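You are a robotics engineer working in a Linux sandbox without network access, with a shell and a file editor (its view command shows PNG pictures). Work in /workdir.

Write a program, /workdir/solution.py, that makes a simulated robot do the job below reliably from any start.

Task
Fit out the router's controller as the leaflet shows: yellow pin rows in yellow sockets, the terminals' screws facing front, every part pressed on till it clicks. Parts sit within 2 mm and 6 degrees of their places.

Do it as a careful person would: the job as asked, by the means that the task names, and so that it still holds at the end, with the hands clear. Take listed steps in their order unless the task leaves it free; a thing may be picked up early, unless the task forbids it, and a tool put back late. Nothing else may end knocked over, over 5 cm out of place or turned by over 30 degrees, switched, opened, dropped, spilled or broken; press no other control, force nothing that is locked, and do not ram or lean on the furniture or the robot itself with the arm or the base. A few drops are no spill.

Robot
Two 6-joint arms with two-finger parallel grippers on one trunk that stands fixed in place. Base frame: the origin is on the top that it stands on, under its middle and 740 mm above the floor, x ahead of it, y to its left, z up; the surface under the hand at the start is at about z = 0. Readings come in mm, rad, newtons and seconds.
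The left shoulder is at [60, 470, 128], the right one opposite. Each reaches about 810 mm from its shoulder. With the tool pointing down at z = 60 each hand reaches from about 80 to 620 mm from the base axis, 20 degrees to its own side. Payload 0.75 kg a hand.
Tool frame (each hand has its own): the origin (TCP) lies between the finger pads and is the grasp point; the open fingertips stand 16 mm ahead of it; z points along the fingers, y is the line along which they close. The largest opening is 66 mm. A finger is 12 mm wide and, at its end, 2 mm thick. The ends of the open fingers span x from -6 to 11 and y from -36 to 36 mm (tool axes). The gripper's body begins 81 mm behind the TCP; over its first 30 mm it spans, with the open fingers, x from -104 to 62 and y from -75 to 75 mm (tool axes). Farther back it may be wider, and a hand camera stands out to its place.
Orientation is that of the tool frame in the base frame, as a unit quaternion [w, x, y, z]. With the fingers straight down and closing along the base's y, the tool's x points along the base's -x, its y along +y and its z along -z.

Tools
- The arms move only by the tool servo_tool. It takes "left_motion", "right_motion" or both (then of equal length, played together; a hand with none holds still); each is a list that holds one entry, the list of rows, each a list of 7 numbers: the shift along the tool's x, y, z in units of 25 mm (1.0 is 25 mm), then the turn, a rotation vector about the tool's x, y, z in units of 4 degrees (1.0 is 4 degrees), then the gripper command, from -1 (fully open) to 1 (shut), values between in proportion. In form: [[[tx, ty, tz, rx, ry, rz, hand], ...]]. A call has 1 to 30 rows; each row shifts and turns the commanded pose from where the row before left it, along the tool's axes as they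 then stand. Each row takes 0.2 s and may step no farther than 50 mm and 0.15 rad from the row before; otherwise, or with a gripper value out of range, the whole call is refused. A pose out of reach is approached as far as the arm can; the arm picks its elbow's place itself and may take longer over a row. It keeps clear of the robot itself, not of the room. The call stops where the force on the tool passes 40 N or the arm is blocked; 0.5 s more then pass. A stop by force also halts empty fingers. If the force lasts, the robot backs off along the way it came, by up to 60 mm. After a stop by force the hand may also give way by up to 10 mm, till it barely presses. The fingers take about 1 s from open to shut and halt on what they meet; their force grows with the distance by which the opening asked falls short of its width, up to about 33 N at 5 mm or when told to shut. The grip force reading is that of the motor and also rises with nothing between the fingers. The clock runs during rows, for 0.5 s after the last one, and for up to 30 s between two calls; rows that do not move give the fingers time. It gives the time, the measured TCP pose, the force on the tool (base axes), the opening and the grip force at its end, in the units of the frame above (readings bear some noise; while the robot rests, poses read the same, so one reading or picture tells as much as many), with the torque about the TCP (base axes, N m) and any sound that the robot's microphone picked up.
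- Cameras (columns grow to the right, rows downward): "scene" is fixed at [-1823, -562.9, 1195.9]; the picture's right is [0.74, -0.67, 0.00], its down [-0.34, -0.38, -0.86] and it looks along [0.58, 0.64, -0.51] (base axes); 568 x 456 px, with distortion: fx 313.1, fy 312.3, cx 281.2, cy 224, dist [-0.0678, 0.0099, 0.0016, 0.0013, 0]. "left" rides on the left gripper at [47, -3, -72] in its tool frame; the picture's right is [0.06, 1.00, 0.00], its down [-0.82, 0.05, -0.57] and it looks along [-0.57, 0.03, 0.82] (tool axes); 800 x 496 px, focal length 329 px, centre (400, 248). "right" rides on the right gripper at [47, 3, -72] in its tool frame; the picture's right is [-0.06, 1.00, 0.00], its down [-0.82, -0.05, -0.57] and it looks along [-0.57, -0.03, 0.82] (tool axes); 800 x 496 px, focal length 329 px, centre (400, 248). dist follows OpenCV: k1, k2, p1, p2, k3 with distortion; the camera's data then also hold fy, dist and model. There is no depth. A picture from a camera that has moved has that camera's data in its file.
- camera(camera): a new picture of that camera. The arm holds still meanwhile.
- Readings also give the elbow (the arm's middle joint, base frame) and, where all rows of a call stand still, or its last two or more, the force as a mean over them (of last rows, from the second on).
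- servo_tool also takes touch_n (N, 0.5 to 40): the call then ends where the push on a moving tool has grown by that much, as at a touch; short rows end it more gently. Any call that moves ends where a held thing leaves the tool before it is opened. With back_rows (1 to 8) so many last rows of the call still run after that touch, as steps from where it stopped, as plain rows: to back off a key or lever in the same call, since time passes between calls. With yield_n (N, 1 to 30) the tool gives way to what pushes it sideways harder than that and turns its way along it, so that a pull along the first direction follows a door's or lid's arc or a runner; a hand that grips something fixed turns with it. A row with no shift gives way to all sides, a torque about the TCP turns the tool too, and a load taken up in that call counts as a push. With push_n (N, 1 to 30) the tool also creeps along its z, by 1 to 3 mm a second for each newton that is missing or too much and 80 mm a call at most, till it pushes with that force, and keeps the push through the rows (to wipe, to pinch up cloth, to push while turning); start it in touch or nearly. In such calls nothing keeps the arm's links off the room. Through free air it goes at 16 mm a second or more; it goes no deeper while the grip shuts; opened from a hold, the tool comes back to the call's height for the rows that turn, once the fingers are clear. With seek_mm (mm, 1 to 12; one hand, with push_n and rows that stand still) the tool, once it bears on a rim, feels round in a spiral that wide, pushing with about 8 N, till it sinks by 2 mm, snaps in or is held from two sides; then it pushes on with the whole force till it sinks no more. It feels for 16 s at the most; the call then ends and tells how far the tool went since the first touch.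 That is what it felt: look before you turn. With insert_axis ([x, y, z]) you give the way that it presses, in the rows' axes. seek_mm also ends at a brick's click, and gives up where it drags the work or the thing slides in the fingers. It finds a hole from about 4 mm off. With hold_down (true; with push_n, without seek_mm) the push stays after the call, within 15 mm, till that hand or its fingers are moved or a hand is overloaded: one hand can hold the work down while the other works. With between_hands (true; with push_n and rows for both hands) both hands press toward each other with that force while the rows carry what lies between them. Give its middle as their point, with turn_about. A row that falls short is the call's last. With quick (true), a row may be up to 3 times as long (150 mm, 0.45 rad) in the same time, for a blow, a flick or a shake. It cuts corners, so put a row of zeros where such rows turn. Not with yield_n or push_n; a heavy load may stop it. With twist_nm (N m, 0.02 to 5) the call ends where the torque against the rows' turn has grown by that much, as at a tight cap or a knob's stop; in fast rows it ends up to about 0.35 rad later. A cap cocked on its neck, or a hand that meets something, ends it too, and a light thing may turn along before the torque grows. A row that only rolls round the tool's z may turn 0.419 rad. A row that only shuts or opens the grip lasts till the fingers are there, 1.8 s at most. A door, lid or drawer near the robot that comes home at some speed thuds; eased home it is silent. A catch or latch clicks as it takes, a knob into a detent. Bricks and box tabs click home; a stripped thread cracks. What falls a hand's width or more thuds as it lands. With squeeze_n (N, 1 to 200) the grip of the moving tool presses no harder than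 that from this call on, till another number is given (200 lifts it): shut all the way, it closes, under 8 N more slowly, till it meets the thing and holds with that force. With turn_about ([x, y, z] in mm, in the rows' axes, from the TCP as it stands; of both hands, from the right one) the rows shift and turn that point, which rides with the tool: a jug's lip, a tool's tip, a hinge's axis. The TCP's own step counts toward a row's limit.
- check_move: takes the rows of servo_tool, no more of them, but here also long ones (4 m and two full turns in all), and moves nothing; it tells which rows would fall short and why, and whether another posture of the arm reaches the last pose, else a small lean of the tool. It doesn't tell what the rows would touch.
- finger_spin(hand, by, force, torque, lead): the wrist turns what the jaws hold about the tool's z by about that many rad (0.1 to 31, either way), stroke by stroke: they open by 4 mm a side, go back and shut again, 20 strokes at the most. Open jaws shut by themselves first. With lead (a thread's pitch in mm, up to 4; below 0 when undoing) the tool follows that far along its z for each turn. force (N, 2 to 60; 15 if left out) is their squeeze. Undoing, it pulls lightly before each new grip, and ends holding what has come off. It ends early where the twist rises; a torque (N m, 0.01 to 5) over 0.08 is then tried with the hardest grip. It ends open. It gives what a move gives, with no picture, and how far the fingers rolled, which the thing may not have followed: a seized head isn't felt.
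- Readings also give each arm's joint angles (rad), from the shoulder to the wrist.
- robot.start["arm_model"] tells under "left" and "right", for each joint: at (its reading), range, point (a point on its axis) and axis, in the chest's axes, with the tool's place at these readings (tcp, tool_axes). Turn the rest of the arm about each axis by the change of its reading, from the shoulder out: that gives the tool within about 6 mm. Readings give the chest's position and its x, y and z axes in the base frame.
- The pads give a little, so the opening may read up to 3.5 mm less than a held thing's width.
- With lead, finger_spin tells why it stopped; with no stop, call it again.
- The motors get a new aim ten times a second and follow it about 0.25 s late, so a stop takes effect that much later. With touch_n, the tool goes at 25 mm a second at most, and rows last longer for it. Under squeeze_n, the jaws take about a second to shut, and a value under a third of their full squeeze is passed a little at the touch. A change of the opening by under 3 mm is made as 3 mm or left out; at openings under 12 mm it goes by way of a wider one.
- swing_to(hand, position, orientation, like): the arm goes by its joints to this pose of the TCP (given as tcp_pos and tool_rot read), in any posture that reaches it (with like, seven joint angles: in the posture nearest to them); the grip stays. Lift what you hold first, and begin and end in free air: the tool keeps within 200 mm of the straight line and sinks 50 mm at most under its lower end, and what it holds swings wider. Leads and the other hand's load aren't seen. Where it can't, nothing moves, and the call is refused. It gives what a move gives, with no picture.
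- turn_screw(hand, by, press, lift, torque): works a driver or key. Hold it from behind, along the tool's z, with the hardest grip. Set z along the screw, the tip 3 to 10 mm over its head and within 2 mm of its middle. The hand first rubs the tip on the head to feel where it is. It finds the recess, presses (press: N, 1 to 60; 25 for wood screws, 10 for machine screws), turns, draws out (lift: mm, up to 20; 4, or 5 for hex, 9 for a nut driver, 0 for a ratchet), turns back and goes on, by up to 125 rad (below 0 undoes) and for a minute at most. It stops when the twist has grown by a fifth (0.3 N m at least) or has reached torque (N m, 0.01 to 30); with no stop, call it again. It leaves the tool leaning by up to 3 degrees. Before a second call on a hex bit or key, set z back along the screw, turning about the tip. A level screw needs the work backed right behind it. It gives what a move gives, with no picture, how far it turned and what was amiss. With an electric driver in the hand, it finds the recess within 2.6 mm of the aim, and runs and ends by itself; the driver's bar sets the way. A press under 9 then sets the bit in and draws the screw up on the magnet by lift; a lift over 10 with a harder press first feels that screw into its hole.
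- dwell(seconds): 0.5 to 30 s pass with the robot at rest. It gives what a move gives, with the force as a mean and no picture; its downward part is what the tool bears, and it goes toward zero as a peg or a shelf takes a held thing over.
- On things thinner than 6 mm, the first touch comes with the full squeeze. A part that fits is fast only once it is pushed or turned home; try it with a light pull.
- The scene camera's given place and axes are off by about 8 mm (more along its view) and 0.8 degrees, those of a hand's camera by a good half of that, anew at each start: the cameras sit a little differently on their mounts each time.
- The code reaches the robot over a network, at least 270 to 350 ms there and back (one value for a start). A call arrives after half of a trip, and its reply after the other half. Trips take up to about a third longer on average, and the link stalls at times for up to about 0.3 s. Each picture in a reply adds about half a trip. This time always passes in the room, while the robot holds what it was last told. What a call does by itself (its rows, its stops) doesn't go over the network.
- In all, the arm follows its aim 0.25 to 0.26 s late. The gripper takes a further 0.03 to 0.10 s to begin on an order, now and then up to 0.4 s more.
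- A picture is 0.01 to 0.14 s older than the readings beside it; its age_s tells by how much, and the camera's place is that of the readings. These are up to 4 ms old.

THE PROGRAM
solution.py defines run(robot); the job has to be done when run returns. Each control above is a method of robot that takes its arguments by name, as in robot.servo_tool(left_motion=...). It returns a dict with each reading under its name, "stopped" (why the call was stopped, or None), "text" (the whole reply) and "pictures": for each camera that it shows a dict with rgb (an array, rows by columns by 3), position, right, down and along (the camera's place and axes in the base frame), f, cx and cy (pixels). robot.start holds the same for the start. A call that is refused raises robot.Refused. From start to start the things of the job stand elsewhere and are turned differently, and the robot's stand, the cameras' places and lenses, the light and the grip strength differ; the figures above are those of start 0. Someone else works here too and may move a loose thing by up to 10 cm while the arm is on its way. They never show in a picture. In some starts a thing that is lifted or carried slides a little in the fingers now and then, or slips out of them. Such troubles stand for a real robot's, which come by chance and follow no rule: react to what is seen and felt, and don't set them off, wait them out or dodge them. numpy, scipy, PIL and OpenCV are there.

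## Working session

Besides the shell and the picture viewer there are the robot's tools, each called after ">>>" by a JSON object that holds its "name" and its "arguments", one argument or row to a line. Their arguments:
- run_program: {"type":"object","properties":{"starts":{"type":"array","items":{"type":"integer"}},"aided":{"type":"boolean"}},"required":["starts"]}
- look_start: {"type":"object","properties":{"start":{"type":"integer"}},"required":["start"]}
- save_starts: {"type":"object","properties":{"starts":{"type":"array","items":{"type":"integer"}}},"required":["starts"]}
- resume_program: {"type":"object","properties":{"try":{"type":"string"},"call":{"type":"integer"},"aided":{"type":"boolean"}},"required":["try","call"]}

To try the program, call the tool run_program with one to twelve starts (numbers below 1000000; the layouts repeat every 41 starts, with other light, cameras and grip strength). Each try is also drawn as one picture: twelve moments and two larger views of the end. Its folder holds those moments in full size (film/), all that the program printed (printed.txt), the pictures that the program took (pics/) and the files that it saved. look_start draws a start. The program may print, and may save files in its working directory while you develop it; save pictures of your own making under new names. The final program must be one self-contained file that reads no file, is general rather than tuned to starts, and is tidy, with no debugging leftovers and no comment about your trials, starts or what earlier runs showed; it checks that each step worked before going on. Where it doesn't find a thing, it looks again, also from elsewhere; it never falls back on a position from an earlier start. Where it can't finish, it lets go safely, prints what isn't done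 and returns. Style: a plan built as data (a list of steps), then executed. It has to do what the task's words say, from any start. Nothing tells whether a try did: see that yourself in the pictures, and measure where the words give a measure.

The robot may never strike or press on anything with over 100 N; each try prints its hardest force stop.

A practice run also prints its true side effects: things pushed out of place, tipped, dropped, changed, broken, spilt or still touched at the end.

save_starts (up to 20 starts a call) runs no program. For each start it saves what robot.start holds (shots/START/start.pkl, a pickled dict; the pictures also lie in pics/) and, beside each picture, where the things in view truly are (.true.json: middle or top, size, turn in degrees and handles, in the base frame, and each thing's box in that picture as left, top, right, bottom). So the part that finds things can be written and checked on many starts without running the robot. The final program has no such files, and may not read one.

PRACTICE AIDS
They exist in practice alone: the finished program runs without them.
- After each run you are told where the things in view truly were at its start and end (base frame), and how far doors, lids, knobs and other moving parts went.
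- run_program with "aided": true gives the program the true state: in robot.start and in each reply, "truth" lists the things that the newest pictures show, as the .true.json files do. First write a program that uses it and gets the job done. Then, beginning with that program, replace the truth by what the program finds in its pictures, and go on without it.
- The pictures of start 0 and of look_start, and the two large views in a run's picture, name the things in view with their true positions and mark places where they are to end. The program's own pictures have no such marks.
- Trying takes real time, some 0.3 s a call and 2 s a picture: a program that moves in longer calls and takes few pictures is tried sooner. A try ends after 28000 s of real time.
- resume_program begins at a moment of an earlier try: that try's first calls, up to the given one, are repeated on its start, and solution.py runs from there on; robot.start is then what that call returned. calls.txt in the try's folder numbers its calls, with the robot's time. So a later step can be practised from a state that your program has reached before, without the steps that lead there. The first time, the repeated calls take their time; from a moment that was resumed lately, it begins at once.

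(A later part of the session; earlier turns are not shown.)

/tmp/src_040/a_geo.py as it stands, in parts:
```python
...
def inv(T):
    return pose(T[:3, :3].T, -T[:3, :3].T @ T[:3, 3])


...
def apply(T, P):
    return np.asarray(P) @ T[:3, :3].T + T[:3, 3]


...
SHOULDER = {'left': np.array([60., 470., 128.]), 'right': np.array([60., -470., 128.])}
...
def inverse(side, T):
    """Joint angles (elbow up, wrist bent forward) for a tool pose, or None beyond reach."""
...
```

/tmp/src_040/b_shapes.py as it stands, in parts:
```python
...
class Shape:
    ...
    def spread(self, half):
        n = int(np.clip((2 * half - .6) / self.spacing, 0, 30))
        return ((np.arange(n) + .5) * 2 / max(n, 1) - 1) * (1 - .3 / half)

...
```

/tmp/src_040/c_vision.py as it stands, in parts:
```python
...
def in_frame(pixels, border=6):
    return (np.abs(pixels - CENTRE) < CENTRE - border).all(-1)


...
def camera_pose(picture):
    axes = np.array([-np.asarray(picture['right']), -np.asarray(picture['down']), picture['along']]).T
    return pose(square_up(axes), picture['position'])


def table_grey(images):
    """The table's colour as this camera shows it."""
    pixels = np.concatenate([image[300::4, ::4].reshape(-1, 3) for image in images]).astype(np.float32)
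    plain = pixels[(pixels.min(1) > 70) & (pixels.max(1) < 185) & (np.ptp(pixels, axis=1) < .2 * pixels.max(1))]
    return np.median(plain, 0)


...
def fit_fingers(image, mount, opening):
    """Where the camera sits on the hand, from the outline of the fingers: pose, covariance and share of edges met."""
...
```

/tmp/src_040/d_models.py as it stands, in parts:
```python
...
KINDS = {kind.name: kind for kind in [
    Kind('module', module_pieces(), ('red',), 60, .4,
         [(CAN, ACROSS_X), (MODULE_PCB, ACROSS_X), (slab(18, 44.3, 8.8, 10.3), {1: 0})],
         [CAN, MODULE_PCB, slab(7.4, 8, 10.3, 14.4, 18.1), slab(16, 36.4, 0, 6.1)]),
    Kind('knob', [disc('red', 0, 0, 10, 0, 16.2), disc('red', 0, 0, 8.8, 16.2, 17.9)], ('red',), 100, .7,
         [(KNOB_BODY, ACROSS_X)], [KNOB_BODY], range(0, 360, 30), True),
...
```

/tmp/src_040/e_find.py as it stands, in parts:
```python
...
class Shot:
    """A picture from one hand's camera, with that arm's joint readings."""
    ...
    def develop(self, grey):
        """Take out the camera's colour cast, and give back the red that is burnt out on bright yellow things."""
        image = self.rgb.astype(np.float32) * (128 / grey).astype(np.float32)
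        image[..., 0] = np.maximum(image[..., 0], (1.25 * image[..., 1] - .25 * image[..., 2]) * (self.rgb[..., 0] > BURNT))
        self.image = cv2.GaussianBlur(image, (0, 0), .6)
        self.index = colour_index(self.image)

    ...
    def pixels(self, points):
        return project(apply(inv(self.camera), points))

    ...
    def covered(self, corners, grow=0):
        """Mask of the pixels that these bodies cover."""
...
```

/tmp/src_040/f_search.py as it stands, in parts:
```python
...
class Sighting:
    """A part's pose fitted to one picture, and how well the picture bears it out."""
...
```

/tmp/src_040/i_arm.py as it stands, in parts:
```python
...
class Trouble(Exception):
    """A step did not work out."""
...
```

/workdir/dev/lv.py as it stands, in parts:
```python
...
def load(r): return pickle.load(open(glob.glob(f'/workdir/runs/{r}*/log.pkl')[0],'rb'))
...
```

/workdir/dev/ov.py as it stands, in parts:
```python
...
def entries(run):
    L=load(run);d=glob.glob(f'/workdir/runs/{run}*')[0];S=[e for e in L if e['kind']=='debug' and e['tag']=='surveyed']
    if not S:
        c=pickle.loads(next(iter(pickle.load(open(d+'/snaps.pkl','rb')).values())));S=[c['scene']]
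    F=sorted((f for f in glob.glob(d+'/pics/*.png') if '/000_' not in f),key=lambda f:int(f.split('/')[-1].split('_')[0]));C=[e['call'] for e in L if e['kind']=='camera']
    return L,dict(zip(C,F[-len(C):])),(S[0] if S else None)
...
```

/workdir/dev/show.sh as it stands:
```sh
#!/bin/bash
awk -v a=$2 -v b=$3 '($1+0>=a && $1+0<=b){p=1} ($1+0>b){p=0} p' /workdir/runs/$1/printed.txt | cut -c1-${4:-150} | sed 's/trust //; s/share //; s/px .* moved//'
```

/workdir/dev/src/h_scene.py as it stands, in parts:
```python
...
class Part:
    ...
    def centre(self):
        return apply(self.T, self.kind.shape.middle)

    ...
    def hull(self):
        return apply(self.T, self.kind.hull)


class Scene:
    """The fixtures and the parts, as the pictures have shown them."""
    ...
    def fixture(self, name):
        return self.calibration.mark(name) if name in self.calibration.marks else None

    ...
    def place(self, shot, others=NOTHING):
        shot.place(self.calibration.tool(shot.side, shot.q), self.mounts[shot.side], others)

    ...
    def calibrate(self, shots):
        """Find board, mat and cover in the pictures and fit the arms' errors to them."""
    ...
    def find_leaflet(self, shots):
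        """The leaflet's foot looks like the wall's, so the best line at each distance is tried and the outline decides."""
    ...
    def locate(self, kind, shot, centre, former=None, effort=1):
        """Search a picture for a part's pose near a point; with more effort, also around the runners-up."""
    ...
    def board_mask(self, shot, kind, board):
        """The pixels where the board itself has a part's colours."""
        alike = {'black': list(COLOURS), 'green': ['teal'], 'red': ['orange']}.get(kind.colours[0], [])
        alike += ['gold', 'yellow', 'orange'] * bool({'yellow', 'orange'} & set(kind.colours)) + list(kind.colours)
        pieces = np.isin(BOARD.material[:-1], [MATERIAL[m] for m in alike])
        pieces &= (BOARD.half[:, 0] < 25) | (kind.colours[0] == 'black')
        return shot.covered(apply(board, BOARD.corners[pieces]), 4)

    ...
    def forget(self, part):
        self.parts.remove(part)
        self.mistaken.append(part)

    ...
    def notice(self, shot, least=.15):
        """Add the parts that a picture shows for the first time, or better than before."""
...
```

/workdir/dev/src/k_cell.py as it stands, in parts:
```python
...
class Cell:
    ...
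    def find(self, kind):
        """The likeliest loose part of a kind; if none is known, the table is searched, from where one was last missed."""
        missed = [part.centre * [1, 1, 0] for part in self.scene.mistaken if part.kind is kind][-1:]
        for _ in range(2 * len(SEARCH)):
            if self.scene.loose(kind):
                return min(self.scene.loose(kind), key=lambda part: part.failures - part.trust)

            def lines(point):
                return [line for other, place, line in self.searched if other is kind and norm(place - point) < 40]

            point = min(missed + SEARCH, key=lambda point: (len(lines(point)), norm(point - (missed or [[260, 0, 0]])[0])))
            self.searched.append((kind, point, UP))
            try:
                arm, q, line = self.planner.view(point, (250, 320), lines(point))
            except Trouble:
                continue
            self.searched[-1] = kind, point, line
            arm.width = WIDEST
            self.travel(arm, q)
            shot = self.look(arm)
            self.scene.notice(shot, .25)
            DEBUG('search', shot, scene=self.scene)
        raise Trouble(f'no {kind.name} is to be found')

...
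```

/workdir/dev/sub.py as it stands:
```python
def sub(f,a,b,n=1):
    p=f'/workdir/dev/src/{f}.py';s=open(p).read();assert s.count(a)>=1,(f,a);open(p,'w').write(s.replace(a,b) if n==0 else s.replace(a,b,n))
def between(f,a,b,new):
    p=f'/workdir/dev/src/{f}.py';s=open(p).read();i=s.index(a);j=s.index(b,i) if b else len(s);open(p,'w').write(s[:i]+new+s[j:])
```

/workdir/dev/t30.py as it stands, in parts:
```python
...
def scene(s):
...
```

```bash
cd /workdir/dev; export OMP_NUM_THREADS=1 OPENBLAS_NUM_THREADS=1; cat dv.py | head -30; ls ../runs/040_start27/pics | sort -n | head -40 | tr '\n' ' '; cat ../runs/040_start27/pics/$(ls ../runs/040_start27/pics | grep json | sort -n | sed -n 5p); grep -n "def camera_pose" -A6 src/*.py; ./show.sh 041_start31 26 76 200
```

```text
import sys,pickle,glob,time
for f in sorted(glob.glob('/workdir/dev/src/[a-w]_*.py')): exec(compile(open(f).read(),f,'exec'))
from lv import load,rgb,tile
np.set_printoptions(precision=2,suppress=True,linewidth=200)
def qR(q): return Rotation.from_quat([q[1],q[2],q[3],q[0]]).as_matrix()
def tcp(o,side): return pose(qR(o[side+'_tool_rot']),o[side+'_tcp_pos'])
def d6(T): return np.r_[T[:3,3],np.degrees(rotvec(T))]
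def pic(e): return e['pic'] if 'pic' in e else list(e['o']['pictures'].values())[0]
def bgr(im,g=1): return (255*np.clip(im[:,:,::-1]/255,0,1)**g).astype(np.uint8)
NOB=Solids([])
def draw(im,items,camera,sc=4,pad=10,blockers=NOB,g=.8,txt='',crop=True):
    E=[visible_edges(sh,T,camera,blockers,clear=.4)[1] for sh,T in items];uv=np.concatenate(E)
    if crop:
        sh,T=items[0];p=project(apply(inv(camera)@T,sh.points));c=(p.min(0)+p.max(0))/2;r=np.ptp(p,axis=0).max()/2+pad if crop is True else crop
        if sc is None: sc=130/r
        x0,y0=c-r;n=int(2*r*sc);o=cv2.warpAffine(bgr(im,g),np.array([[sc,0,-x0*sc],[0,sc,-y0*sc]]),(n,n),flags=cv2.INTER_CUBIC)
    else: x0=y0=0;o=cv2.warpAffine(bgr(im,g),np.array([[sc,0,0.],[0,sc,0]]),(int(800*sc),int(496*sc)),flags=cv2.INTER_LINEAR)
    for u,v in (uv-[x0,y0])*sc: cv2.circle(o,(int(round(u)),int(round(v))),0 if sc<2.5 else 1,(255,255,0),-1)
    cv2.putText(o,txt,(3,14),0,.45,(0,255,255),1);return o
def out(name,ims,cols): cv2.imwrite(f'/tmp/v/{name}.png',tile(ims,cols))
def session(run):
    "shots of a log, with mounts from the fingers"
    L=load(run);S=[];mounts={}
    for side in ('left','right'):
        P=[(i,e) for i,e in enumerate(L) if e['kind']=='camera' and e['side']==side]
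        I=[rgb(e)[::-1,::-1] for i,e in P[:5]];g=table_grey(I);M=inv(tcp(P[0][1]['last'],side))@camera_pose(pic(P[0][1]))
        M=NOMINAL[side]
        im=cv2.GaussianBlur((np.max(I,0)*128./g).astype(np.float32),(0,0),.6);m,C,q=fit_fingers(im,M,P[0][1]['last'][side+'_opening']);mounts[side]=(m,C)
        for i,e in P:
            s=Shot(side,inverse(side,camera_pose(pic(e))@inv(M)),e['last'][side+'_opening'],rgb(e)[::-1,::-1]);s.develop(g);s.place(forward(side,s.q),m);s.i=i;s.e=e;s.grey=g;S.append(s)
000_left.json 000_left.png 000_right.json 000_right.png 000_scene.json 000_scene.png 008_left.json 008_left.png 010_left.json 010_left.png 013_left.json 013_left.png 016_left.json 016_left.png 018_left.json 018_left.png 022_right.json 022_right.png 025_right.json 025_right.png 027_right.json 027_right.png 030_right.json 030_right.png 032_right.json 032_right.png 037_left.json 037_left.png 040_left.json 040_left.png 043_left.json 043_left.png 050_right.json 050_right.png 053_right.json 053_right.png 055_right.json 055_right.png 061_left.json 061_left.png {"position": [253.1, 248.5, 351.0], "right": [-0.055, 0.9984, 0.003], "down": [0.8168, 0.0433, 0.5753], "along": [0.5743, 0.0342, -0.818], "f": 329.2, "cx": 400.0, "cy": 248.0, "age_s": 0.092}src/c_vision.py:25:def camera_pose(picture):
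src/c_vision.py-26-    axes = np.array([-np.asarray(picture['right']), -np.asarray(picture['down']), picture['along']]).T
src/c_vision.py-27-    return pose(square_up(axes), picture['position'])
src/c_vision.py-28-
src/c_vision.py-29-
src/c_vision.py-30-def table_grey(images):
src/c_vision.py-31-    """The table's colour as this camera shows it."""
26 surveyed board [ 267.95 -100.01    0.  ] dri[415,-25,11]0.70 mod[284,-55,22]0.66 mot[320,152,22]0.71 mot[254,91,22]0.92 fus[253,191,12]0.94 dri[362,13,11]0.75 rel[170,83,9]0.81 mot[329,98,21]0.73 p
28 examine module 0.82 1.00 moved [1.4, -1.3, -2.2, -6.5, 3.0, -4.2]
28 PICK module side right cost 0.84 at [285.0, -56.0, 20.0] tilt 0.0 width 13.1 opening 27.1 lean 0.0
30 close_in module 0.66 1.00 moved [0.1, 1.0, -1.6, -0.0, 0.0, -0.3]
32 close_in module 0.57 1.00 moved [0.2, 0.1, -0.0, -0.0, 0.0, -0.0]
34 gripped opening 12.6 width 13.1 miss [-0.19, 0.66, -0.56]
Backing off: what was taken for a module does not come up.
40 examine driver 0.86 1.00 moved [0.2, 2.0, 1.4, 2.2, 3.1, 0.1]
40 PICK driver side left cost 0.63 at [362.0, 15.0, 12.0] tilt 178.36 width 20.3 opening 34.3 lean 1.64
44 close_in driver 0.67 1.00 moved [1.3, 0.1, -1.7, 0.7, -0.1, 0.4]
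46 close_in driver 0.90 1.00 moved [0.2, -0.0, 0.9, 0.0, 0.7, -0.0]
48 gripped opening 19.7 width 20.3 miss [0.31, 0.94, 0.22]
50 inspect driver 0.76 0.92  [-0.7, -0.1, 0.3, 0.3, 0.7, -0.2]
50 PUT driver side left place [120.2, -89.9, 22.1, -126.8, -127.3, 1.3]
58 examine module 0.93 1.00 moved [-1.2, -0.4, 2.0, -1.0, -0.5, -0.1]
58 PICK module side right cost 0.88 at [284.0, -63.0, 25.0] tilt 8.35 width 13.1 opening 27.1 lean 8.35
61 close_in module 0.82 1.00 moved [2.3, -0.1, 0.1, 1.1, 2.4, 0.1]
63 close_in module 0.81 1.00 moved [0.0, -0.1, 0.3, 0.0, -0.0, 0.1]
67 gripped opening 12.4 width 13.1 miss [0.21, 0.33, -0.05]
Backing off: what was taken for a module does not come up.
73 examine driver 0.70 1.00 moved [0.0, 1.0, -1.9, 1.4, -1.3, -1.6]
73 PICK driver side left cost 1.38 at [417.0, -23.0, 11.0] tilt 177.17 width 20.3 opening 34.3 lean 15.47
```

```bash
cd /workdir/dev; export OMP_NUM_THREADS=1 OPENBLAS_NUM_THREADS=1; cat > t99.py <<'EOF'
from ov import *
L,d,S=entries(sys.argv[1])
for e in L:
    if e['kind'] not in('debug','start','note') and int(sys.argv[2])<=e['call']<=int(sys.argv[3]):
        o=e['o'];side='left' if 'left_motion' in e['args'] or e['args'].get('camera')=='left' or e['args'].get('hand')=='left' else 'right'
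        print(e['call'],e['kind'][:5],side[0],o.get(side+'_tcp_pos'),'F',o.get(side+'_force'),'op',o.get(side+'_opening'),o.get('stopped'),o.get('heard'),[(t['name'][:6],t['centre']) for t in o.get('truth',[]) if len(sys.argv)>4 and sys.argv[4] in t['name']] or '')
EOF
python3 t99.py 041_start31 28 72 module | cut -c1-260; python3 ov.py 041_start31 c380 28 32 58 63
```

```text
28 camer r None F None op None None None [('proces', [284.0, -58.0, 19.0])]
29 servo r [285.7, -57.9, 77.0] F [0.4, -0.3, -1.0] op 27.1 None None [('proces', [284.0, -58.0, 19.0])]
30 camer r None F None op None None None [('proces', [284.0, -58.0, 19.0])]
31 servo r [286.0, -59.2, 54.5] F [0.5, 2.7, -1.8] op 27.1 None None [('proces', [284.0, -58.0, 19.0])]
32 camer r None F None op None None None [('proces', [284.0, -58.0, 19.0])]
33 servo r [284.8, -59.4, 40.0] F [-3.0, -4.7, -1.5] op 27.1 None None [('proces', [284.0, -58.0, 19.0])]
34 servo r [285.6, -57.6, 41.5] F [0.4, -1.0, 0.4] op 12.6 None None [('proces', [284.0, -58.0, 20.0])]
35 servo r [288.3, -59.5, 68.7] F [0.1, -0.4, -1.0] op 0.0 stopped in row 4 (right hand): the held thing left the tool; the commanded pose is now the measured one None [('proces', [284.0, -63.0, 21.0])]
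36 servo r [288.1, -59.8, 68.8] F [-2.8, -6.2, -1.3] op 10.1 None None [('proces', [284.0, -63.0, 21.0])]
37 swing r [288.4, -60.3, 69.1] F [-0.5, -2.6, -0.3] op 10.1 None None [('proces', [284.0, -63.0, 21.0])]
38 servo r [289.0, -61.1, 114.5] F [-1.3, -2.7, -1.4] op 65.9 None None [('proces', [284.0, -63.0, 21.0])]
39 servo r [373.6, -20.4, 70.1] F [-6.0, -7.2, -3.0] op 65.9 None None [('proces', [284.0, -63.0, 21.0])]
40 camer r None F None op None None None [('proces', [284.0, -63.0, 21.0])]
41 servo r [283.9, -396.7, 271.3] F [0.6, -0.5, -0.2] op 65.9 None None [('proces', [284.0, -63.0, 21.0])]
42 swing l [281.1, 389.7, 271.3] F [-0.5, 0.2, -0.4] op 65.9 None None [('proces', [284.0, -63.0, 21.0])]
43 servo l [362.6, 12.8, 61.6] F [-1.8, 3.4, -2.1] op 34.0 None None [('proces', [284.0, -63.0, 21.0])]
44 camer l None F None op None None None [('proces', [284.0, -63.0, 21.0])]
45 servo l [360.5, 12.0, 38.5] F [-3.1, 6.1, -2.1] op 34.0 None None [('proces', [284.0, -63.0, 21.0])]
46 camer l None F None op None None None [('proces', [284.0, -63.0, 21.0])]
47 servo l [359.8, 12.5, 24.2] F [-0.2, -0.2, -1.2] op 34.0 None None [('proces', [284.0, -63.0, 21.0])]
48 servo l [359.9, 12.4, 24.5] F [-0.4, 0.1, 0.0] op 19.7 None None [('proces', [284.0, -63.0, 21.0])]
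49 servo l [360.9, 11.0, 63.0] F [6.5, -11.2, 1.8] op 19.7 None None [('proces', [284.0, -63.0, 21.0])]
50 camer l None F None op None None None [('proces', [284.0, -63.0, 21.0])]
51 servo l [360.9, 10.4, 105.4] F [5.1, -8.5, 0.6] op 19.7 None None [('proces', [284.0, -63.0, 21.0])]
52 servo l [119.0, -93.4, 61.4] F [1.2, -11.0, 0.3] op 19.7 None None [('proces', [284.0, -63.0, 21.0])]
53 servo l [119.0, -91.8, 23.8] F [-0.6, 4.2, 7.7] op 19.7 None None [('proces', [284.0, -63.0, 21.0])]
54 servo l [119.7, -92.0, 23.6] F [1.2, -2.1, 0.1] op 34.6 None None 
55 servo l [119.4, -92.6, 63.1] F [1.2, -14.1, 1.8] op 34.6 None None 
56 servo l [253.8, -57.1, 129.6] F [0.1, 0.7, -0.7] op 65.7 None None 
57 servo l [254.0, -56.4, 79.3] F [-0.5, 2.2, -2.0] op 65.7 None None 
58 camer l None F None op None None None 
59 servo l [283.4, 390.4, 266.0] F [3.1, -0.1, 2.4] op 65.7 None None 
60 servo r [288.1, -58.2, 81.2] F [4.0, 6.0, 1.1] op 27.1 None None 
61 camer r None F None op None None None 
62 servo r [286.7, -60.9, 59.2] F [1.6, 4.5, 0.2] op 27.1 None None 
63 camer r None F None op None None None 
64 servo r [286.7, -63.4, 40.1] F [4.6, 10.8, -0.3] op 27.1 None None 
65 servo r [288.0, -62.0, 45.4] F [-0.5, -0.9, -4.8] op 27.1 None None 
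66 servo r [287.7, -63.3, 43.1] F [0.2, 0.0, 3.4] op 27.1 None None 
67 servo r [287.9, -62.4, 42.9] F [-2.6, -2.9, 1.7] op 12.4 None None 
68 servo r [288.6, -63.0, 75.3] F [-1.4, -3.4, -1.1] op 0.0 stopped in row 5 (right hand): the held thing left the tool; the commanded pose is now the measured one None 
69 servo r [288.5, -63.2, 75.4] F [-1.1, -1.8, -0.1] op 10.1 None None 
70 swing r [288.5, -63.3, 75.5] F [0.0, 2.1, -0.8] op 10.1 None None 
71 servo r [288.6, -64.3, 117.2] F [-1.5, -2.4, -3.9] op 65.7 None None 
72 servo r [416.9, -58.6, 74.2] F [0.8, 1.5, 0.4] op 65.7 None None 
```

View /tmp/v/o.png

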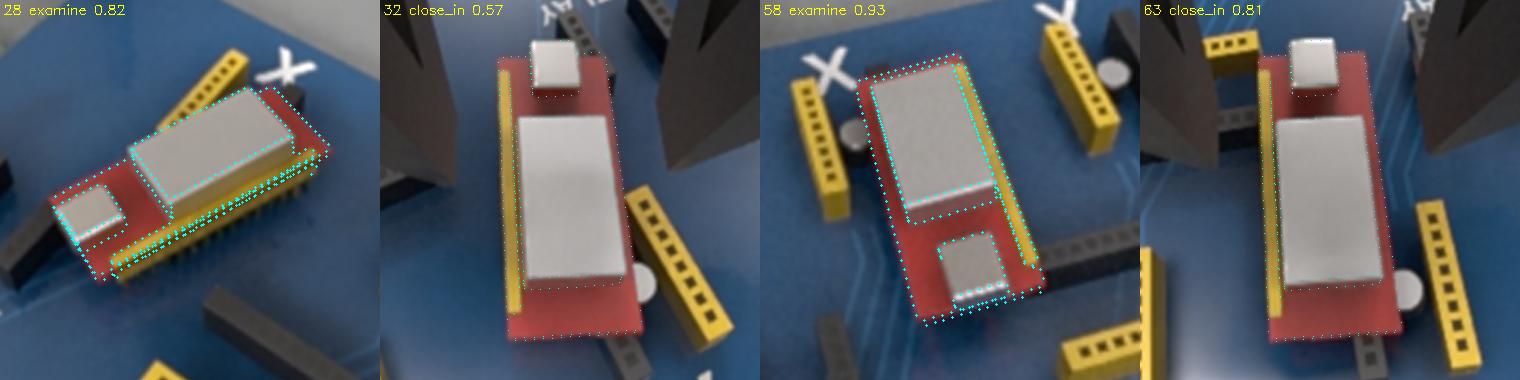

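```bash
cd /workdir/dev; export OMP_NUM_THREADS=1 OPENBLAS_NUM_THREADS=1; cat > ed_tmp.py <<'EOF'
from sub import *
sub('l_job', """        except Trouble:
            arm.part = None
            self.scene.forget(part)
            raise Trouble(f'what was taken for a {part.kind.name} does not come up')
""", """        except Trouble:
            if arm.opening < 1:
                raise
            arm.part = None
            self.scene.forget(part)
            raise Trouble(f'what was taken for a {part.kind.name} is stuck fast')
""")
EOF
python3 ed_tmp.py; cat > t100.py <<'EOF'
# replay a final-build try's survey from its pictures; then the later pictures' fuse sightings
from ov import *
import json
def DEBUG(tag,shot,**k):
    if tag=='own' and VERB: print('   own',{a:round(float(b),2) for a,b in k.items()})
import dv; dv.DEBUG=DEBUG; VERB=0
d='/workdir/runs/'+sys.argv[1]+'/pics/'
def load_pic(f):
    p=json.load(open(f[:-4]+'.json'));p['rgb']=cv2.imread(f)[:,:,::-1];return p
c=pickle.loads(next(iter(pickle.load(open('/workdir/runs/041_start27/snaps.pkl','rb')).values())))
M={s:c['arms'][s]['mount'] for s in SHOULDER}
F=sorted((f for f in glob.glob(d+'*.png') if '/000_' not in f),key=lambda f:int(f.split('/')[-1].split('_')[0]))
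def mk(f):
    side=f[:-4].split('_')[-1];p=load_pic(f);return Shot(side,inverse(side,camera_pose(p)@inv(M[side])),66.,p['rgb'][::-1,::-1])
shots=[mk(f) for f in F[:10]];sc=Scene()
for side in SHOULDER:
    ss=[s for s in shots if s.side==side];sc.greys[side]=table_grey([s.rgb for s in ss])
    for s in ss: s.develop(sc.greys[side])
    sc.mounts[side]=fit_fingers(np.max([s.image for s in ss],0),M[side],66.)[0]
sc.calibrate(shots);sc.find_leaflet(shots)
for s in shots:
    sc.notice(s);print([(p.centre.round().tolist(),round(p.trust,2)) for p in sc.parts if p.kind.name=='fuse'])
print(sc.fixture('board')[:3,3],[(p.kind.name[:3],p.centre.round().tolist(),round(p.trust,2)) for p in sc.parts])
pickle.dump(sc,open('/tmp/sc27.pkl','wb')) if 0 else None
for f in F[10:10+int(sys.argv[2])]:
    s=mk(f);s.develop(sc.greys[s.side]);sc.place(s)
    at=apply(sc.fixture('board'),np.array([34,52.35,14.]))
    if in_frame(s.pixels(at[None]))[0]:
        seen=sc.locate(KINDS['fuse'],s,at,None,4);body=s.covered(apply(seen.T,KINDS['fuse'].hull[0]));m=sc.board_mask(s,KINDS['fuse'],sc.fixture('board'))
        raw=Sighting(KINDS['fuse'],s,seen.T,spread(.1,.1))
        print(f.split('/')[-1],'dist',round(seen.distance),'trust %.2f raw %.2f free %.2f'%(seen.trust,raw.trust,(body&~m).sum()/body.sum()),apply(seen.T,KINDS['fuse'].shape.middle).round())
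EOF
python3 t100.py 040_start27 22 2>&1 | cut -c1-700
```

```text
[]
[]
[]
[([325.0, 107.0, 12.0], np.float64(0.93))]
[([325.0, 107.0, 12.0], np.float64(0.93))]
[([325.0, 107.0, 12.0], np.float64(0.93))]
[([325.0, 107.0, 12.0], np.float64(0.93))]
[([325.0, 107.0, 12.0], np.float64(0.93))]
[([325.0, 107.0, 12.0], np.float64(0.93))]
[([325.0, 107.0, 12.0], np.float64(0.93))]
[321.81 -39.33   0.  ] [('mot', [354.0, 178.0, 15.0], np.float64(0.89)), ('mot', [313.0, 222.0, 23.0], np.float64(0.88)), ('pow', [275.0, 155.0, 19.0], np.float64(0.76)), ('dri', [338.0, 28.0, 21.0], np.float64(0.78)), ('dri', [337.0, -58.0, 17.0], np.float64(0.69)), ('mod', [95.0, 329.0, 8.0], np.float64(0.81)), ('mot', [316.0, 143.0, 20.0], np.float64(0.72)), ('fus', [325.0, 107.0, 12.0], np.float64(0.93)), ('dri', [374.0, 134.0, 18.0], np.float64(0.82)), ('rel', [292.0, 9.0, 20.0], np.float64(0.79)), ('cov', [114.0, -146.0, 8.0], np.float64(0.7)), ('kno', [387.0, -379.0, 11.0], np.float64(0.93)), ('fan', [339.0, -204.0, 13.0], np.float64(0.95))]
037_left.png dist 146 trust 0.16 raw 0.36 free 0.19 [358.  14.  19.]
040_left.png dist 134 trust 0.13 raw 0.21 free 0.30 [365.  13.  24.]
043_left.png dist 124 trust 0.33 raw 0.30 free 0.48 [356.  10.  19.]
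050_right.png dist 150 trust 0.22 raw 0.52 free 0.20 [357.  14.  22.]
053_right.png dist 125 trust 0.11 raw 0.18 free 0.33 [356.   7.  22.]
055_right.png dist 100 trust 0.07 raw 0.09 free 0.37 [360.   9.  22.]
061_left.png dist 153 trust 0.15 raw 0.37 free 0.17 [355.  12.  20.]
064_left.png dist 142 trust 0.23 raw 0.32 free 0.32 [356.  10.  19.]
066_left.png dist 134 trust 0.19 raw 0.19 free 0.44 [356.   5.  16.]
074_left.png dist 151 trust 0.26 raw 0.36 free 0.31 [356.  12.  22.]
078_left.png dist 133 trust 0.23 raw 0.35 free 0.29 [360.  11.  21.]
080_left.png dist 154 trust 0.07 raw 0.30 free 0.11 [358.   9.  19.]
084_right.png dist 151 trust 0.08 raw 0.08 free 0.46 [365.   8.  13.]
087_right.png dist 128 trust 0.22 raw 0.46 free 0.22 [353.   7.  21.]
089_right.png dist 104 trust 0.26 raw 0.37 free 0.31 [357.   8.  23.]
097_left.png dist 153 trust 0.18 raw 0.41 free 0.20 [355.  11.  19.]
101_left.png dist 138 trust 0.15 raw 0.35 free 0.19 [354.  13.  21.]
103_left.png dist 117 trust 0.17 raw 0.31 free 0.26 [355.  12.  20.]
113_left.png dist 146 trust 0.31 raw 0.73 free 0.19 [351.  12.  21.]
116_left.png dist 139 trust 0.19 raw 0.28 free 0.35 [358.  10.  23.]
118_left.png dist 115 trust 0.36 raw 0.52 free 0.29 [358.  12.  19.]
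125_left.png dist 103 trust 0.35 raw 0.42 free 0.38 [357.  11.  23.]
```

```bash
cd /workdir/dev; export OMP_NUM_THREADS=1 OPENBLAS_NUM_THREADS=1; ./show.sh 041_start28 28 125 170; ./show.sh 041_start62 44 62 170;  python3 t99.py 041_start62 50 56 driver | cut -c1-260
```

```text
28 examine driver 0.90 1.00 moved [0.0, -0.5, -0.3, -4.3, 1.0, 0.6]
28 PICK driver side right cost 2.85 at [301.0, -73.0, 17.0] tilt 98.35 width 14.2 opening 22.7 lean 6.69
31 close_in driver 0.90 1.00 moved [0.4, -0.4, -1.3, 0.7, 0.6, -0.1]
33 close_in driver 0.90 1.00 moved [0.1, 0.1, -0.2, 0.3, 0.7, 0.2]
36 gripped opening 13.0 width 14.2 miss [0.36, 0.67, 0.42]
38 inspect driver 0.87 0.95  [1.5, 0.2, 1.1, -0.8, 1.3, 1.3]
38 PASS driver side left cost 1.45 width 11.1 opening 25.1
41 inspect driver 0.83 0.94  [-0.0, 0.0, 0.0, 0.0, -0.0, -0.0]
43 close_in driver 0.75 1.00 moved [-0.9, 0.4, -3.4, 0.6, 0.5, -0.9]
45 close_in driver 0.75 1.00 moved [0.0, 0.1, -0.5, 0.0, 0.3, -0.2]
47 close_in driver 0.76 1.00 moved [-0.3, 0.0, -0.0, 0.3, 0.1, 0.1]
53 gripped opening 6.5 width 11.1 miss [-0.9, 0.26, -1.89]
Backing off: the grip on the driver is not right.
57 inspect driver 0.77 0.94  [0.0, 0.0, 0.0, 0.0, -0.0, -0.0]
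57 PASS driver side left cost 2.95 width 11.1 opening 25.1
60 inspect driver 0.72 0.94  [0.0, 0.0, 0.0, 0.0, -0.0, -0.0]
62 close_in driver 0.83 1.00 moved [-0.5, 0.4, -3.4, 1.2, 0.6, -0.2]
64 close_in driver 0.81 1.00 moved [-0.1, 0.0, -0.4, -0.1, 0.4, -0.3]
66 close_in driver 0.72 1.00 moved [-0.2, 0.3, -0.1, -0.3, 0.3, -0.1]
72 gripped opening 5.7 width 11.1 miss [-0.72, 0.15, -2.15]
Backing off: the grip on the driver is not right.
76 inspect driver 0.73 0.94  [0.0, 0.0, 0.0, 0.0, -0.0, -0.0]
76 PASS driver side left cost 3.72 width 14.2 opening 28.2
79 inspect driver 0.58 0.94  [0.0, 0.0, 0.0, 0.0, -0.0, -0.0]
81 close_in driver 0.68 1.00 moved [-4.3, -0.5, -3.8, -0.8, -0.5, 0.0]
83 close_in driver 0.64 1.00 moved [-0.3, -0.3, 0.5, -0.5, 0.2, 0.1]
85 close_in driver 0.63 1.00 moved [-0.3, 0.1, -0.4, 0.0, -0.2, -0.3]
87 gripped opening 16.7 width 14.2 miss [0.03, -0.78, -0.18]
Backing off: the grip on the driver is not right.
91 inspect driver 0.62 0.94  [0.0, 0.0, 0.0, 0.0, -0.0, -0.0]
91 PUT driver side right place [109.5, -119.8, 11.5, -79.7, 82.4, -61.1]
100 examine driver 0.73 1.00 moved [2.4, -1.7, -0.6, -1.8, 2.6, -0.7]
100 PICK driver side left cost 0.58 at [388.0, 343.0, 11.0] tilt 178.67 width 20.3 opening 34.3 lean 1.33
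102 close_in driver 0.76 1.00 moved [0.1, -0.1, 0.4, 0.2, 1.3, 0.1]
104 close_in driver 0.73 1.00 moved [0.0, -0.1, -0.1, 0.1, -0.5, 0.1]
106 gripped opening 19.7 width 20.3 miss [0.15, -0.37, 0.02]
108 inspect driver 0.78 0.92  [-0.1, -0.1, 0.1, 0.2, -1.1, -0.2]
108 PASS driver side right cost 0.3 width 11.1 opening 25.1
111 inspect driver 0.62 0.92  [0.0, 0.0, 0.0, 0.0, -0.0, 0.0]
113 close_in driver 0.78 1.00 moved [-2.8, -0.1, -1.6, -1.1, -0.7, -0.3]
115 close_in driver 0.73 1.00 moved [-0.0, 0.2, 0.4, 0.3, -0.5, 0.1]
117 close_in driver 0.72 1.00 moved [0.1, -0.1, 0.6, -0.3, -0.1, -0.1]
119 gripped opening 10.0 width 11.1 miss [0.43, 0.11, 0.11]
125 inspect driver 0.83 0.77  [0.1, -0.1, 0.1, 0.1, 0.2, 0.5]
125 SEAT driver side right cost 0.0 y 0.0 opening 25.0 tool [2.2, 0.1, 29.0, -0.8, 179.9, 0.2]
44 examine driver 0.79 1.00 moved [-1.1, 0.5, 1.0, -0.1, -0.5, -1.0]
44 PICK driver side left cost 1.89 at [158.0, 388.0, 12.0] tilt 179.9 width 20.3 opening 34.3 lean 29.97
47 close_in driver 0.67 1.00 moved [-0.3, 0.2, -0.7, -0.3, 0.2, 0.9]
Backing off: the left arm was held up.
52 examine driver 0.94 1.00 moved [-1.8, -2.9, 4.2, -20.9, 12.4, -3.6]
52 PICK driver side left cost 1.21 at [304.0, 156.0, 12.0] tilt 62.56 width 20.3 opening 34.3 lean 27.45
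54 close_in driver 0.91 1.00 moved [0.8, -0.4, -0.1, -1.0, 1.1, -0.4]
56 close_in driver 0.86 1.00 moved [0.0, 0.1, 0.1, 0.9, 1.1, 0.1]
58 gripped opening 19.6 width 20.3 miss [0.07, -0.78, -0.58]
60 inspect driver 0.76 0.93  [0.3, 0.1, 0.6, -0.4, 1.5, -0.5]
60 PASS driver side right cost 0.3 width 11.1 opening 25.1
50 servo l [295.2, 183.8, 109.6] F [0.5, -1.9, 0.5] op 65.6 None None [('steppe', [308.0, 157.0, 11.0]), ('steppe', [162.0, 387.0, 11.0]), ('steppe', [390.0, 89.0, 11.0])]
51 servo l [297.5, 183.2, 67.1] F [-1.0, 1.5, -0.9] op 65.6 None None [('steppe', [308.0, 157.0, 11.0]), ('steppe', [162.0, 387.0, 11.0]), ('steppe', [390.0, 89.0, 11.0])]
52 camer l None F None op None None None [('steppe', [308.0, 157.0, 11.0]), ('steppe', [162.0, 387.0, 11.0]), ('steppe', [390.0, 89.0, 11.0])]
53 servo l [313.6, 177.2, 56.1] F [0.7, -1.8, -2.3] op 34.7 None None [('steppe', [308.0, 157.0, 11.0]), ('steppe', [162.0, 387.0, 11.0]), ('steppe', [390.0, 89.0, 11.0])]
54 camer l None F None op None None None [('steppe', [308.0, 157.0, 11.0]), ('steppe', [162.0, 387.0, 11.0]), ('steppe', [390.0, 89.0, 11.0])]
55 servo l [310.2, 168.8, 35.7] F [0.2, 1.4, -2.0] op 34.7 None None [('steppe', [308.0, 157.0, 11.0]), ('steppe', [162.0, 387.0, 11.0]), ('steppe', [390.0, 89.0, 11.0])]
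56 camer l None F None op None None None [('steppe', [308.0, 157.0, 11.0]), ('steppe', [162.0, 387.0, 11.0]), ('steppe', [390.0, 89.0, 11.0])]
```

```bash
cd /workdir/dev; export OMP_NUM_THREADS=1 OPENBLAS_NUM_THREADS=1; python3 t99.py 041_start28 47 57 | cut -c1-200;  python3 t99.py 041_start62 47 49 | cut -c1-300; python3 - <<'EOF'
from ov import *
L,d,S=entries('041_start62')
for e in L:
    if e['kind']=='servo_tool' and e['call']==48: print(e['o']['text'][:700])
EOF
python3 ov.py 041_start28 c380 41 43 47 57 62 66 81 85
```

```text
47 camer l None F None op None None None 
48 servo l [207.8, -85.9, 183.5] F [1.8, -12.1, 8.3] op 25.4 None None 
49 servo l [207.9, -85.3, 182.1] F [0.2, -9.0, 11.5] op 25.4 None None 
50 servo l [208.3, -84.3, 180.3] F [-2.3, 4.3, 3.6] op 25.4 None None 
51 servo l [208.6, -84.6, 180.1] F [-2.9, 6.7, 2.6] op 25.1 None None 
52 servo l [208.7, -84.6, 180.4] F [0.0, -4.8, 8.5] op 25.1 None None 
53 servo l [213.1, -85.6, 183.4] F [-1.7, 6.3, 1.6] op 6.5 None None 
54 servo l [211.3, -84.9, 182.2] F [-2.7, 5.9, 2.2] op 16.5 None None 
55 servo l [205.5, -72.0, 216.1] F [0.6, -3.3, 1.0] op 16.5 None None 
56 servo r [225.0, -100.1, 163.2] F [0.0, -0.4, -2.4] op 12.7 None None 
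57 camer r None F None op None None None 
47 camer l None F None op None None None 
48 servo l [153.0, 362.9, 46.9] F [0.9, -2.2, 6.0] op 34.7 None None 
49 swing l [152.9, 363.6, 46.5] F [0.0, 1.9, -1.9] op 34.7 None None 
time: 166.1
left_tcp_pos: [153.0, 362.9, 46.9]
left_tool_rot: [-0.166, 0.714, 0.657, 0.177]
left_force: [0.9, -2.2, 6.0]
left_moment: [0.17, 0.06, 0.04]
left_opening: 34.7
left_grip_force: 0.1
left_joint angles: [1.166, -0.178, 0.0, 2.527, -0.23, 1.244, -0.363]
left_elbow: [62.0, 465.0, 434.0]
left hand out of reach, approached as far as the arm can: row 2 (row 2: the arm would meet the robot's body; short by 8.0 mm and 0.0 rad)
right_tcp_pos: [280.5, -388.8, 270.9]
right_tool_rot: [0.002, 0.002, 1.0, -0.001]
right_force: [-0.1, 0.0, 0.6]
right_moment: [-0.01, -0.01, 0.01]
right_opening: 66.0
right_grip_force: 0.0
right_joint angles: [0.356, -0.401, 0.0, 1.827, -0.003, 1.712, 0.358]
right_el
```

View /tmp/v/o.png

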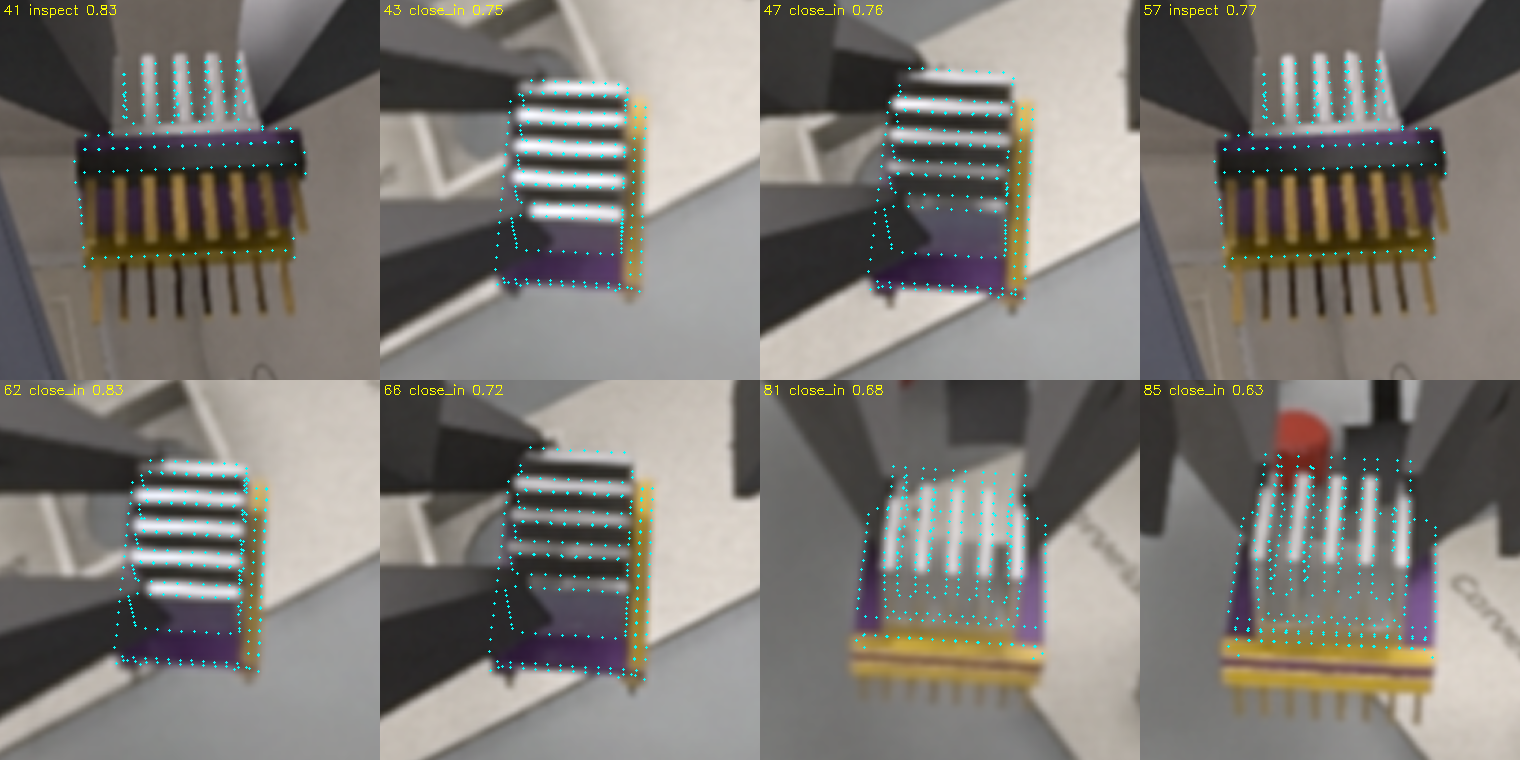

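```bash
cd /workdir/dev; export OMP_NUM_THREADS=1 OPENBLAS_NUM_THREADS=1; sed -n 318,396p src/j_planner.py
```

```text
        raise Trouble('the hands cannot meet')

    def view(self, centre, distances, earlier, part=None, holder=None):
        """An arm and its readings for a clear, slanting look at a place, unlike the earlier directions.

        A part that is held is looked at by the other arm, from low down and across the holder's line of sight.
        """
        choices, arms, tilts = [], self.arms.values(), (-25, -10, 5, 20, 35)
        room = screen = self.room(part)
        if holder:
            arms, tilts = [holder.partner], (20, 30, 40)
            now = holder.bodies(holder.q)
            screen = Solids(np.concatenate([room.corners, now[:1], now[3:-len(part.kind.hull)]]))
            room = Solids(np.concatenate([room.corners, now + 15 * UP, now - 25 * UP, now - HOVER * holder.tool[:3, 2]]))
        points = centre + (CORNERS * [40, 40, 0] if part is None else
                           .35 * np.ptp(part.kind.shape.points, axis=0) * CORNERS @ part.T[:3, :3].T)
        for arm, yaw, tilt, distance in itertools.product(arms, range(-180, 180, 20), tilts, distances):
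            R, mount = rz(yaw) @ ry(-tilt) @ DOWN, self.scene.mounts[arm.side]
            line = R @ ry(-28) @ UP
            T = pose(R, centre - distance * line - R @ mount[:3, 3])
            q = self.calibration.joints(arm.side, T)
            if strain(q) < np.inf:
                cost = strain(q) + abs(tilt - 7) / 25 + .15 * np.abs(q - arm.q).sum()
                cost += norm(T[:2, 3] - SHOULDER[arm.side][:2]) / 400
                cost += sum(2 * shortfall(norm(line - other), .7) for other in earlier)
                cost += distance / (100 if holder else 15)
                if holder:
                    cost += 6 * (1 - abs(line @ holder.tool[:3, 1]))
                elif part and 'terminal' in part.kind.name:
                    cost += 1.5 * (1 - abs(line @ part.T[:3, 0]))
                choices.append((cost + 4 * screen.hide((T @ mount)[:3, 3], points).mean(), arm, q, line))
        for _, arm, q, line in sorted(choices, key=lambda choice: choice[0]):
            bodies = Solids(arm.bodies(q, WIDEST))
            if bodies.clearance(room) > 16 and bodies.clearance(ROBOT, 40) > 30:
                return arm, q, line
        raise Trouble('there is no clear view')

    def route(self, arm, goal):
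        """Joint readings to go through, one after the other, so as to keep clear of everything."""
        room = self.room(arm=arm)
        ends = [(self.calibration.tool(arm.side, q), Solids(arm.bodies(q)).clearance(room)) for q in (arm.q, goal)]

        def around(T):
            moves = [shift(z=45) @ T, T @ shift(z=-60), shift(z=110) @ T,
                     shift(*(70 * unit(home(arm.side)[:3, 3] - T[:3, 3]) + 50 * UP)) @ T]
            return [q for q in (self.calibration.joints(arm.side, T) for T in moves) if strain(q) < np.inf]

        @functools.lru_cache(None)
        def clear(i, j):
            for q in np.linspace(nodes[i], nodes[j], 3 + int(np.abs(nodes[i] - nodes[j]) @ [30, 30, 22, 12, 12, 7]))[1:]:
                at = self.calibration.tool(arm.side, q)
                need = min([20] + [had - 2.5 + .25 * max(gap(T, at)[0] - 4, 0) for T, had in ends])
                if Solids(arm.bodies(q)).clearance(room, 21) < need:
                    return False
            return True

        leaving, coming = around(ends[0][0]), around(ends[1][0])
        hubs = [np.r_[inverse(arm.side, shift(x, -np.sign(SHOULDER[arm.side][1]) * y) @ home(arm.side))[:5], roll]
                for x, y in ((0, 0), (-50, 170)) for roll in ((arm.q[5] + goal[5]) / 2, arm.q[5], goal[5])]
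        nodes, first = [arm.q, goal, *leaving, *hubs, *coming], np.cumsum([2, len(leaving), len(hubs), len(coming)])
        stages = [[()] + [(i,) for i in range(a, b)] for a, b in zip(first, first[1:])]
        paths = [(0, *a, *b, *c, 1) for a, b, c in itertools.product(*stages)]
        paths.sort(key=lambda path: sum(.4 + np.abs(nodes[i] - nodes[j]).max() for i, j in zip(path, path[1:])))
        for path in paths:
            if all(clear(i, j) for i, j in zip(path, path[1:])):
                return [nodes[i] for i in path[1:]]
        trees, chance = ({0: (0,)}, {1: (1,)}), np.random.default_rng(len(nodes))
        for turn in range(1200):
            tree, other = trees[turn % 2], trees[1 - turn % 2]
            i = chance.choice(list(tree))
            nodes.append(nodes[i] + chance.normal(0, [1, .7, 1, 1.5, 1.5, 1.5]) * chance.choice([.04, .12, .3]))
            new = len(nodes) - 1
            if strain(nodes[new]) < np.inf and clear(i, new):
                tree[new] = tree[i] + (new,)
                j = min(other, key=lambda j: norm(nodes[j] - nodes[new]))
                if clear(new, j):
                    path = tree[new] + other[j][::-1]
                    return [nodes[i] for i in (path[::-1] if turn % 2 else path)[1:]]
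        raise Trouble(f'the {arm.side} arm has no clear way')
```

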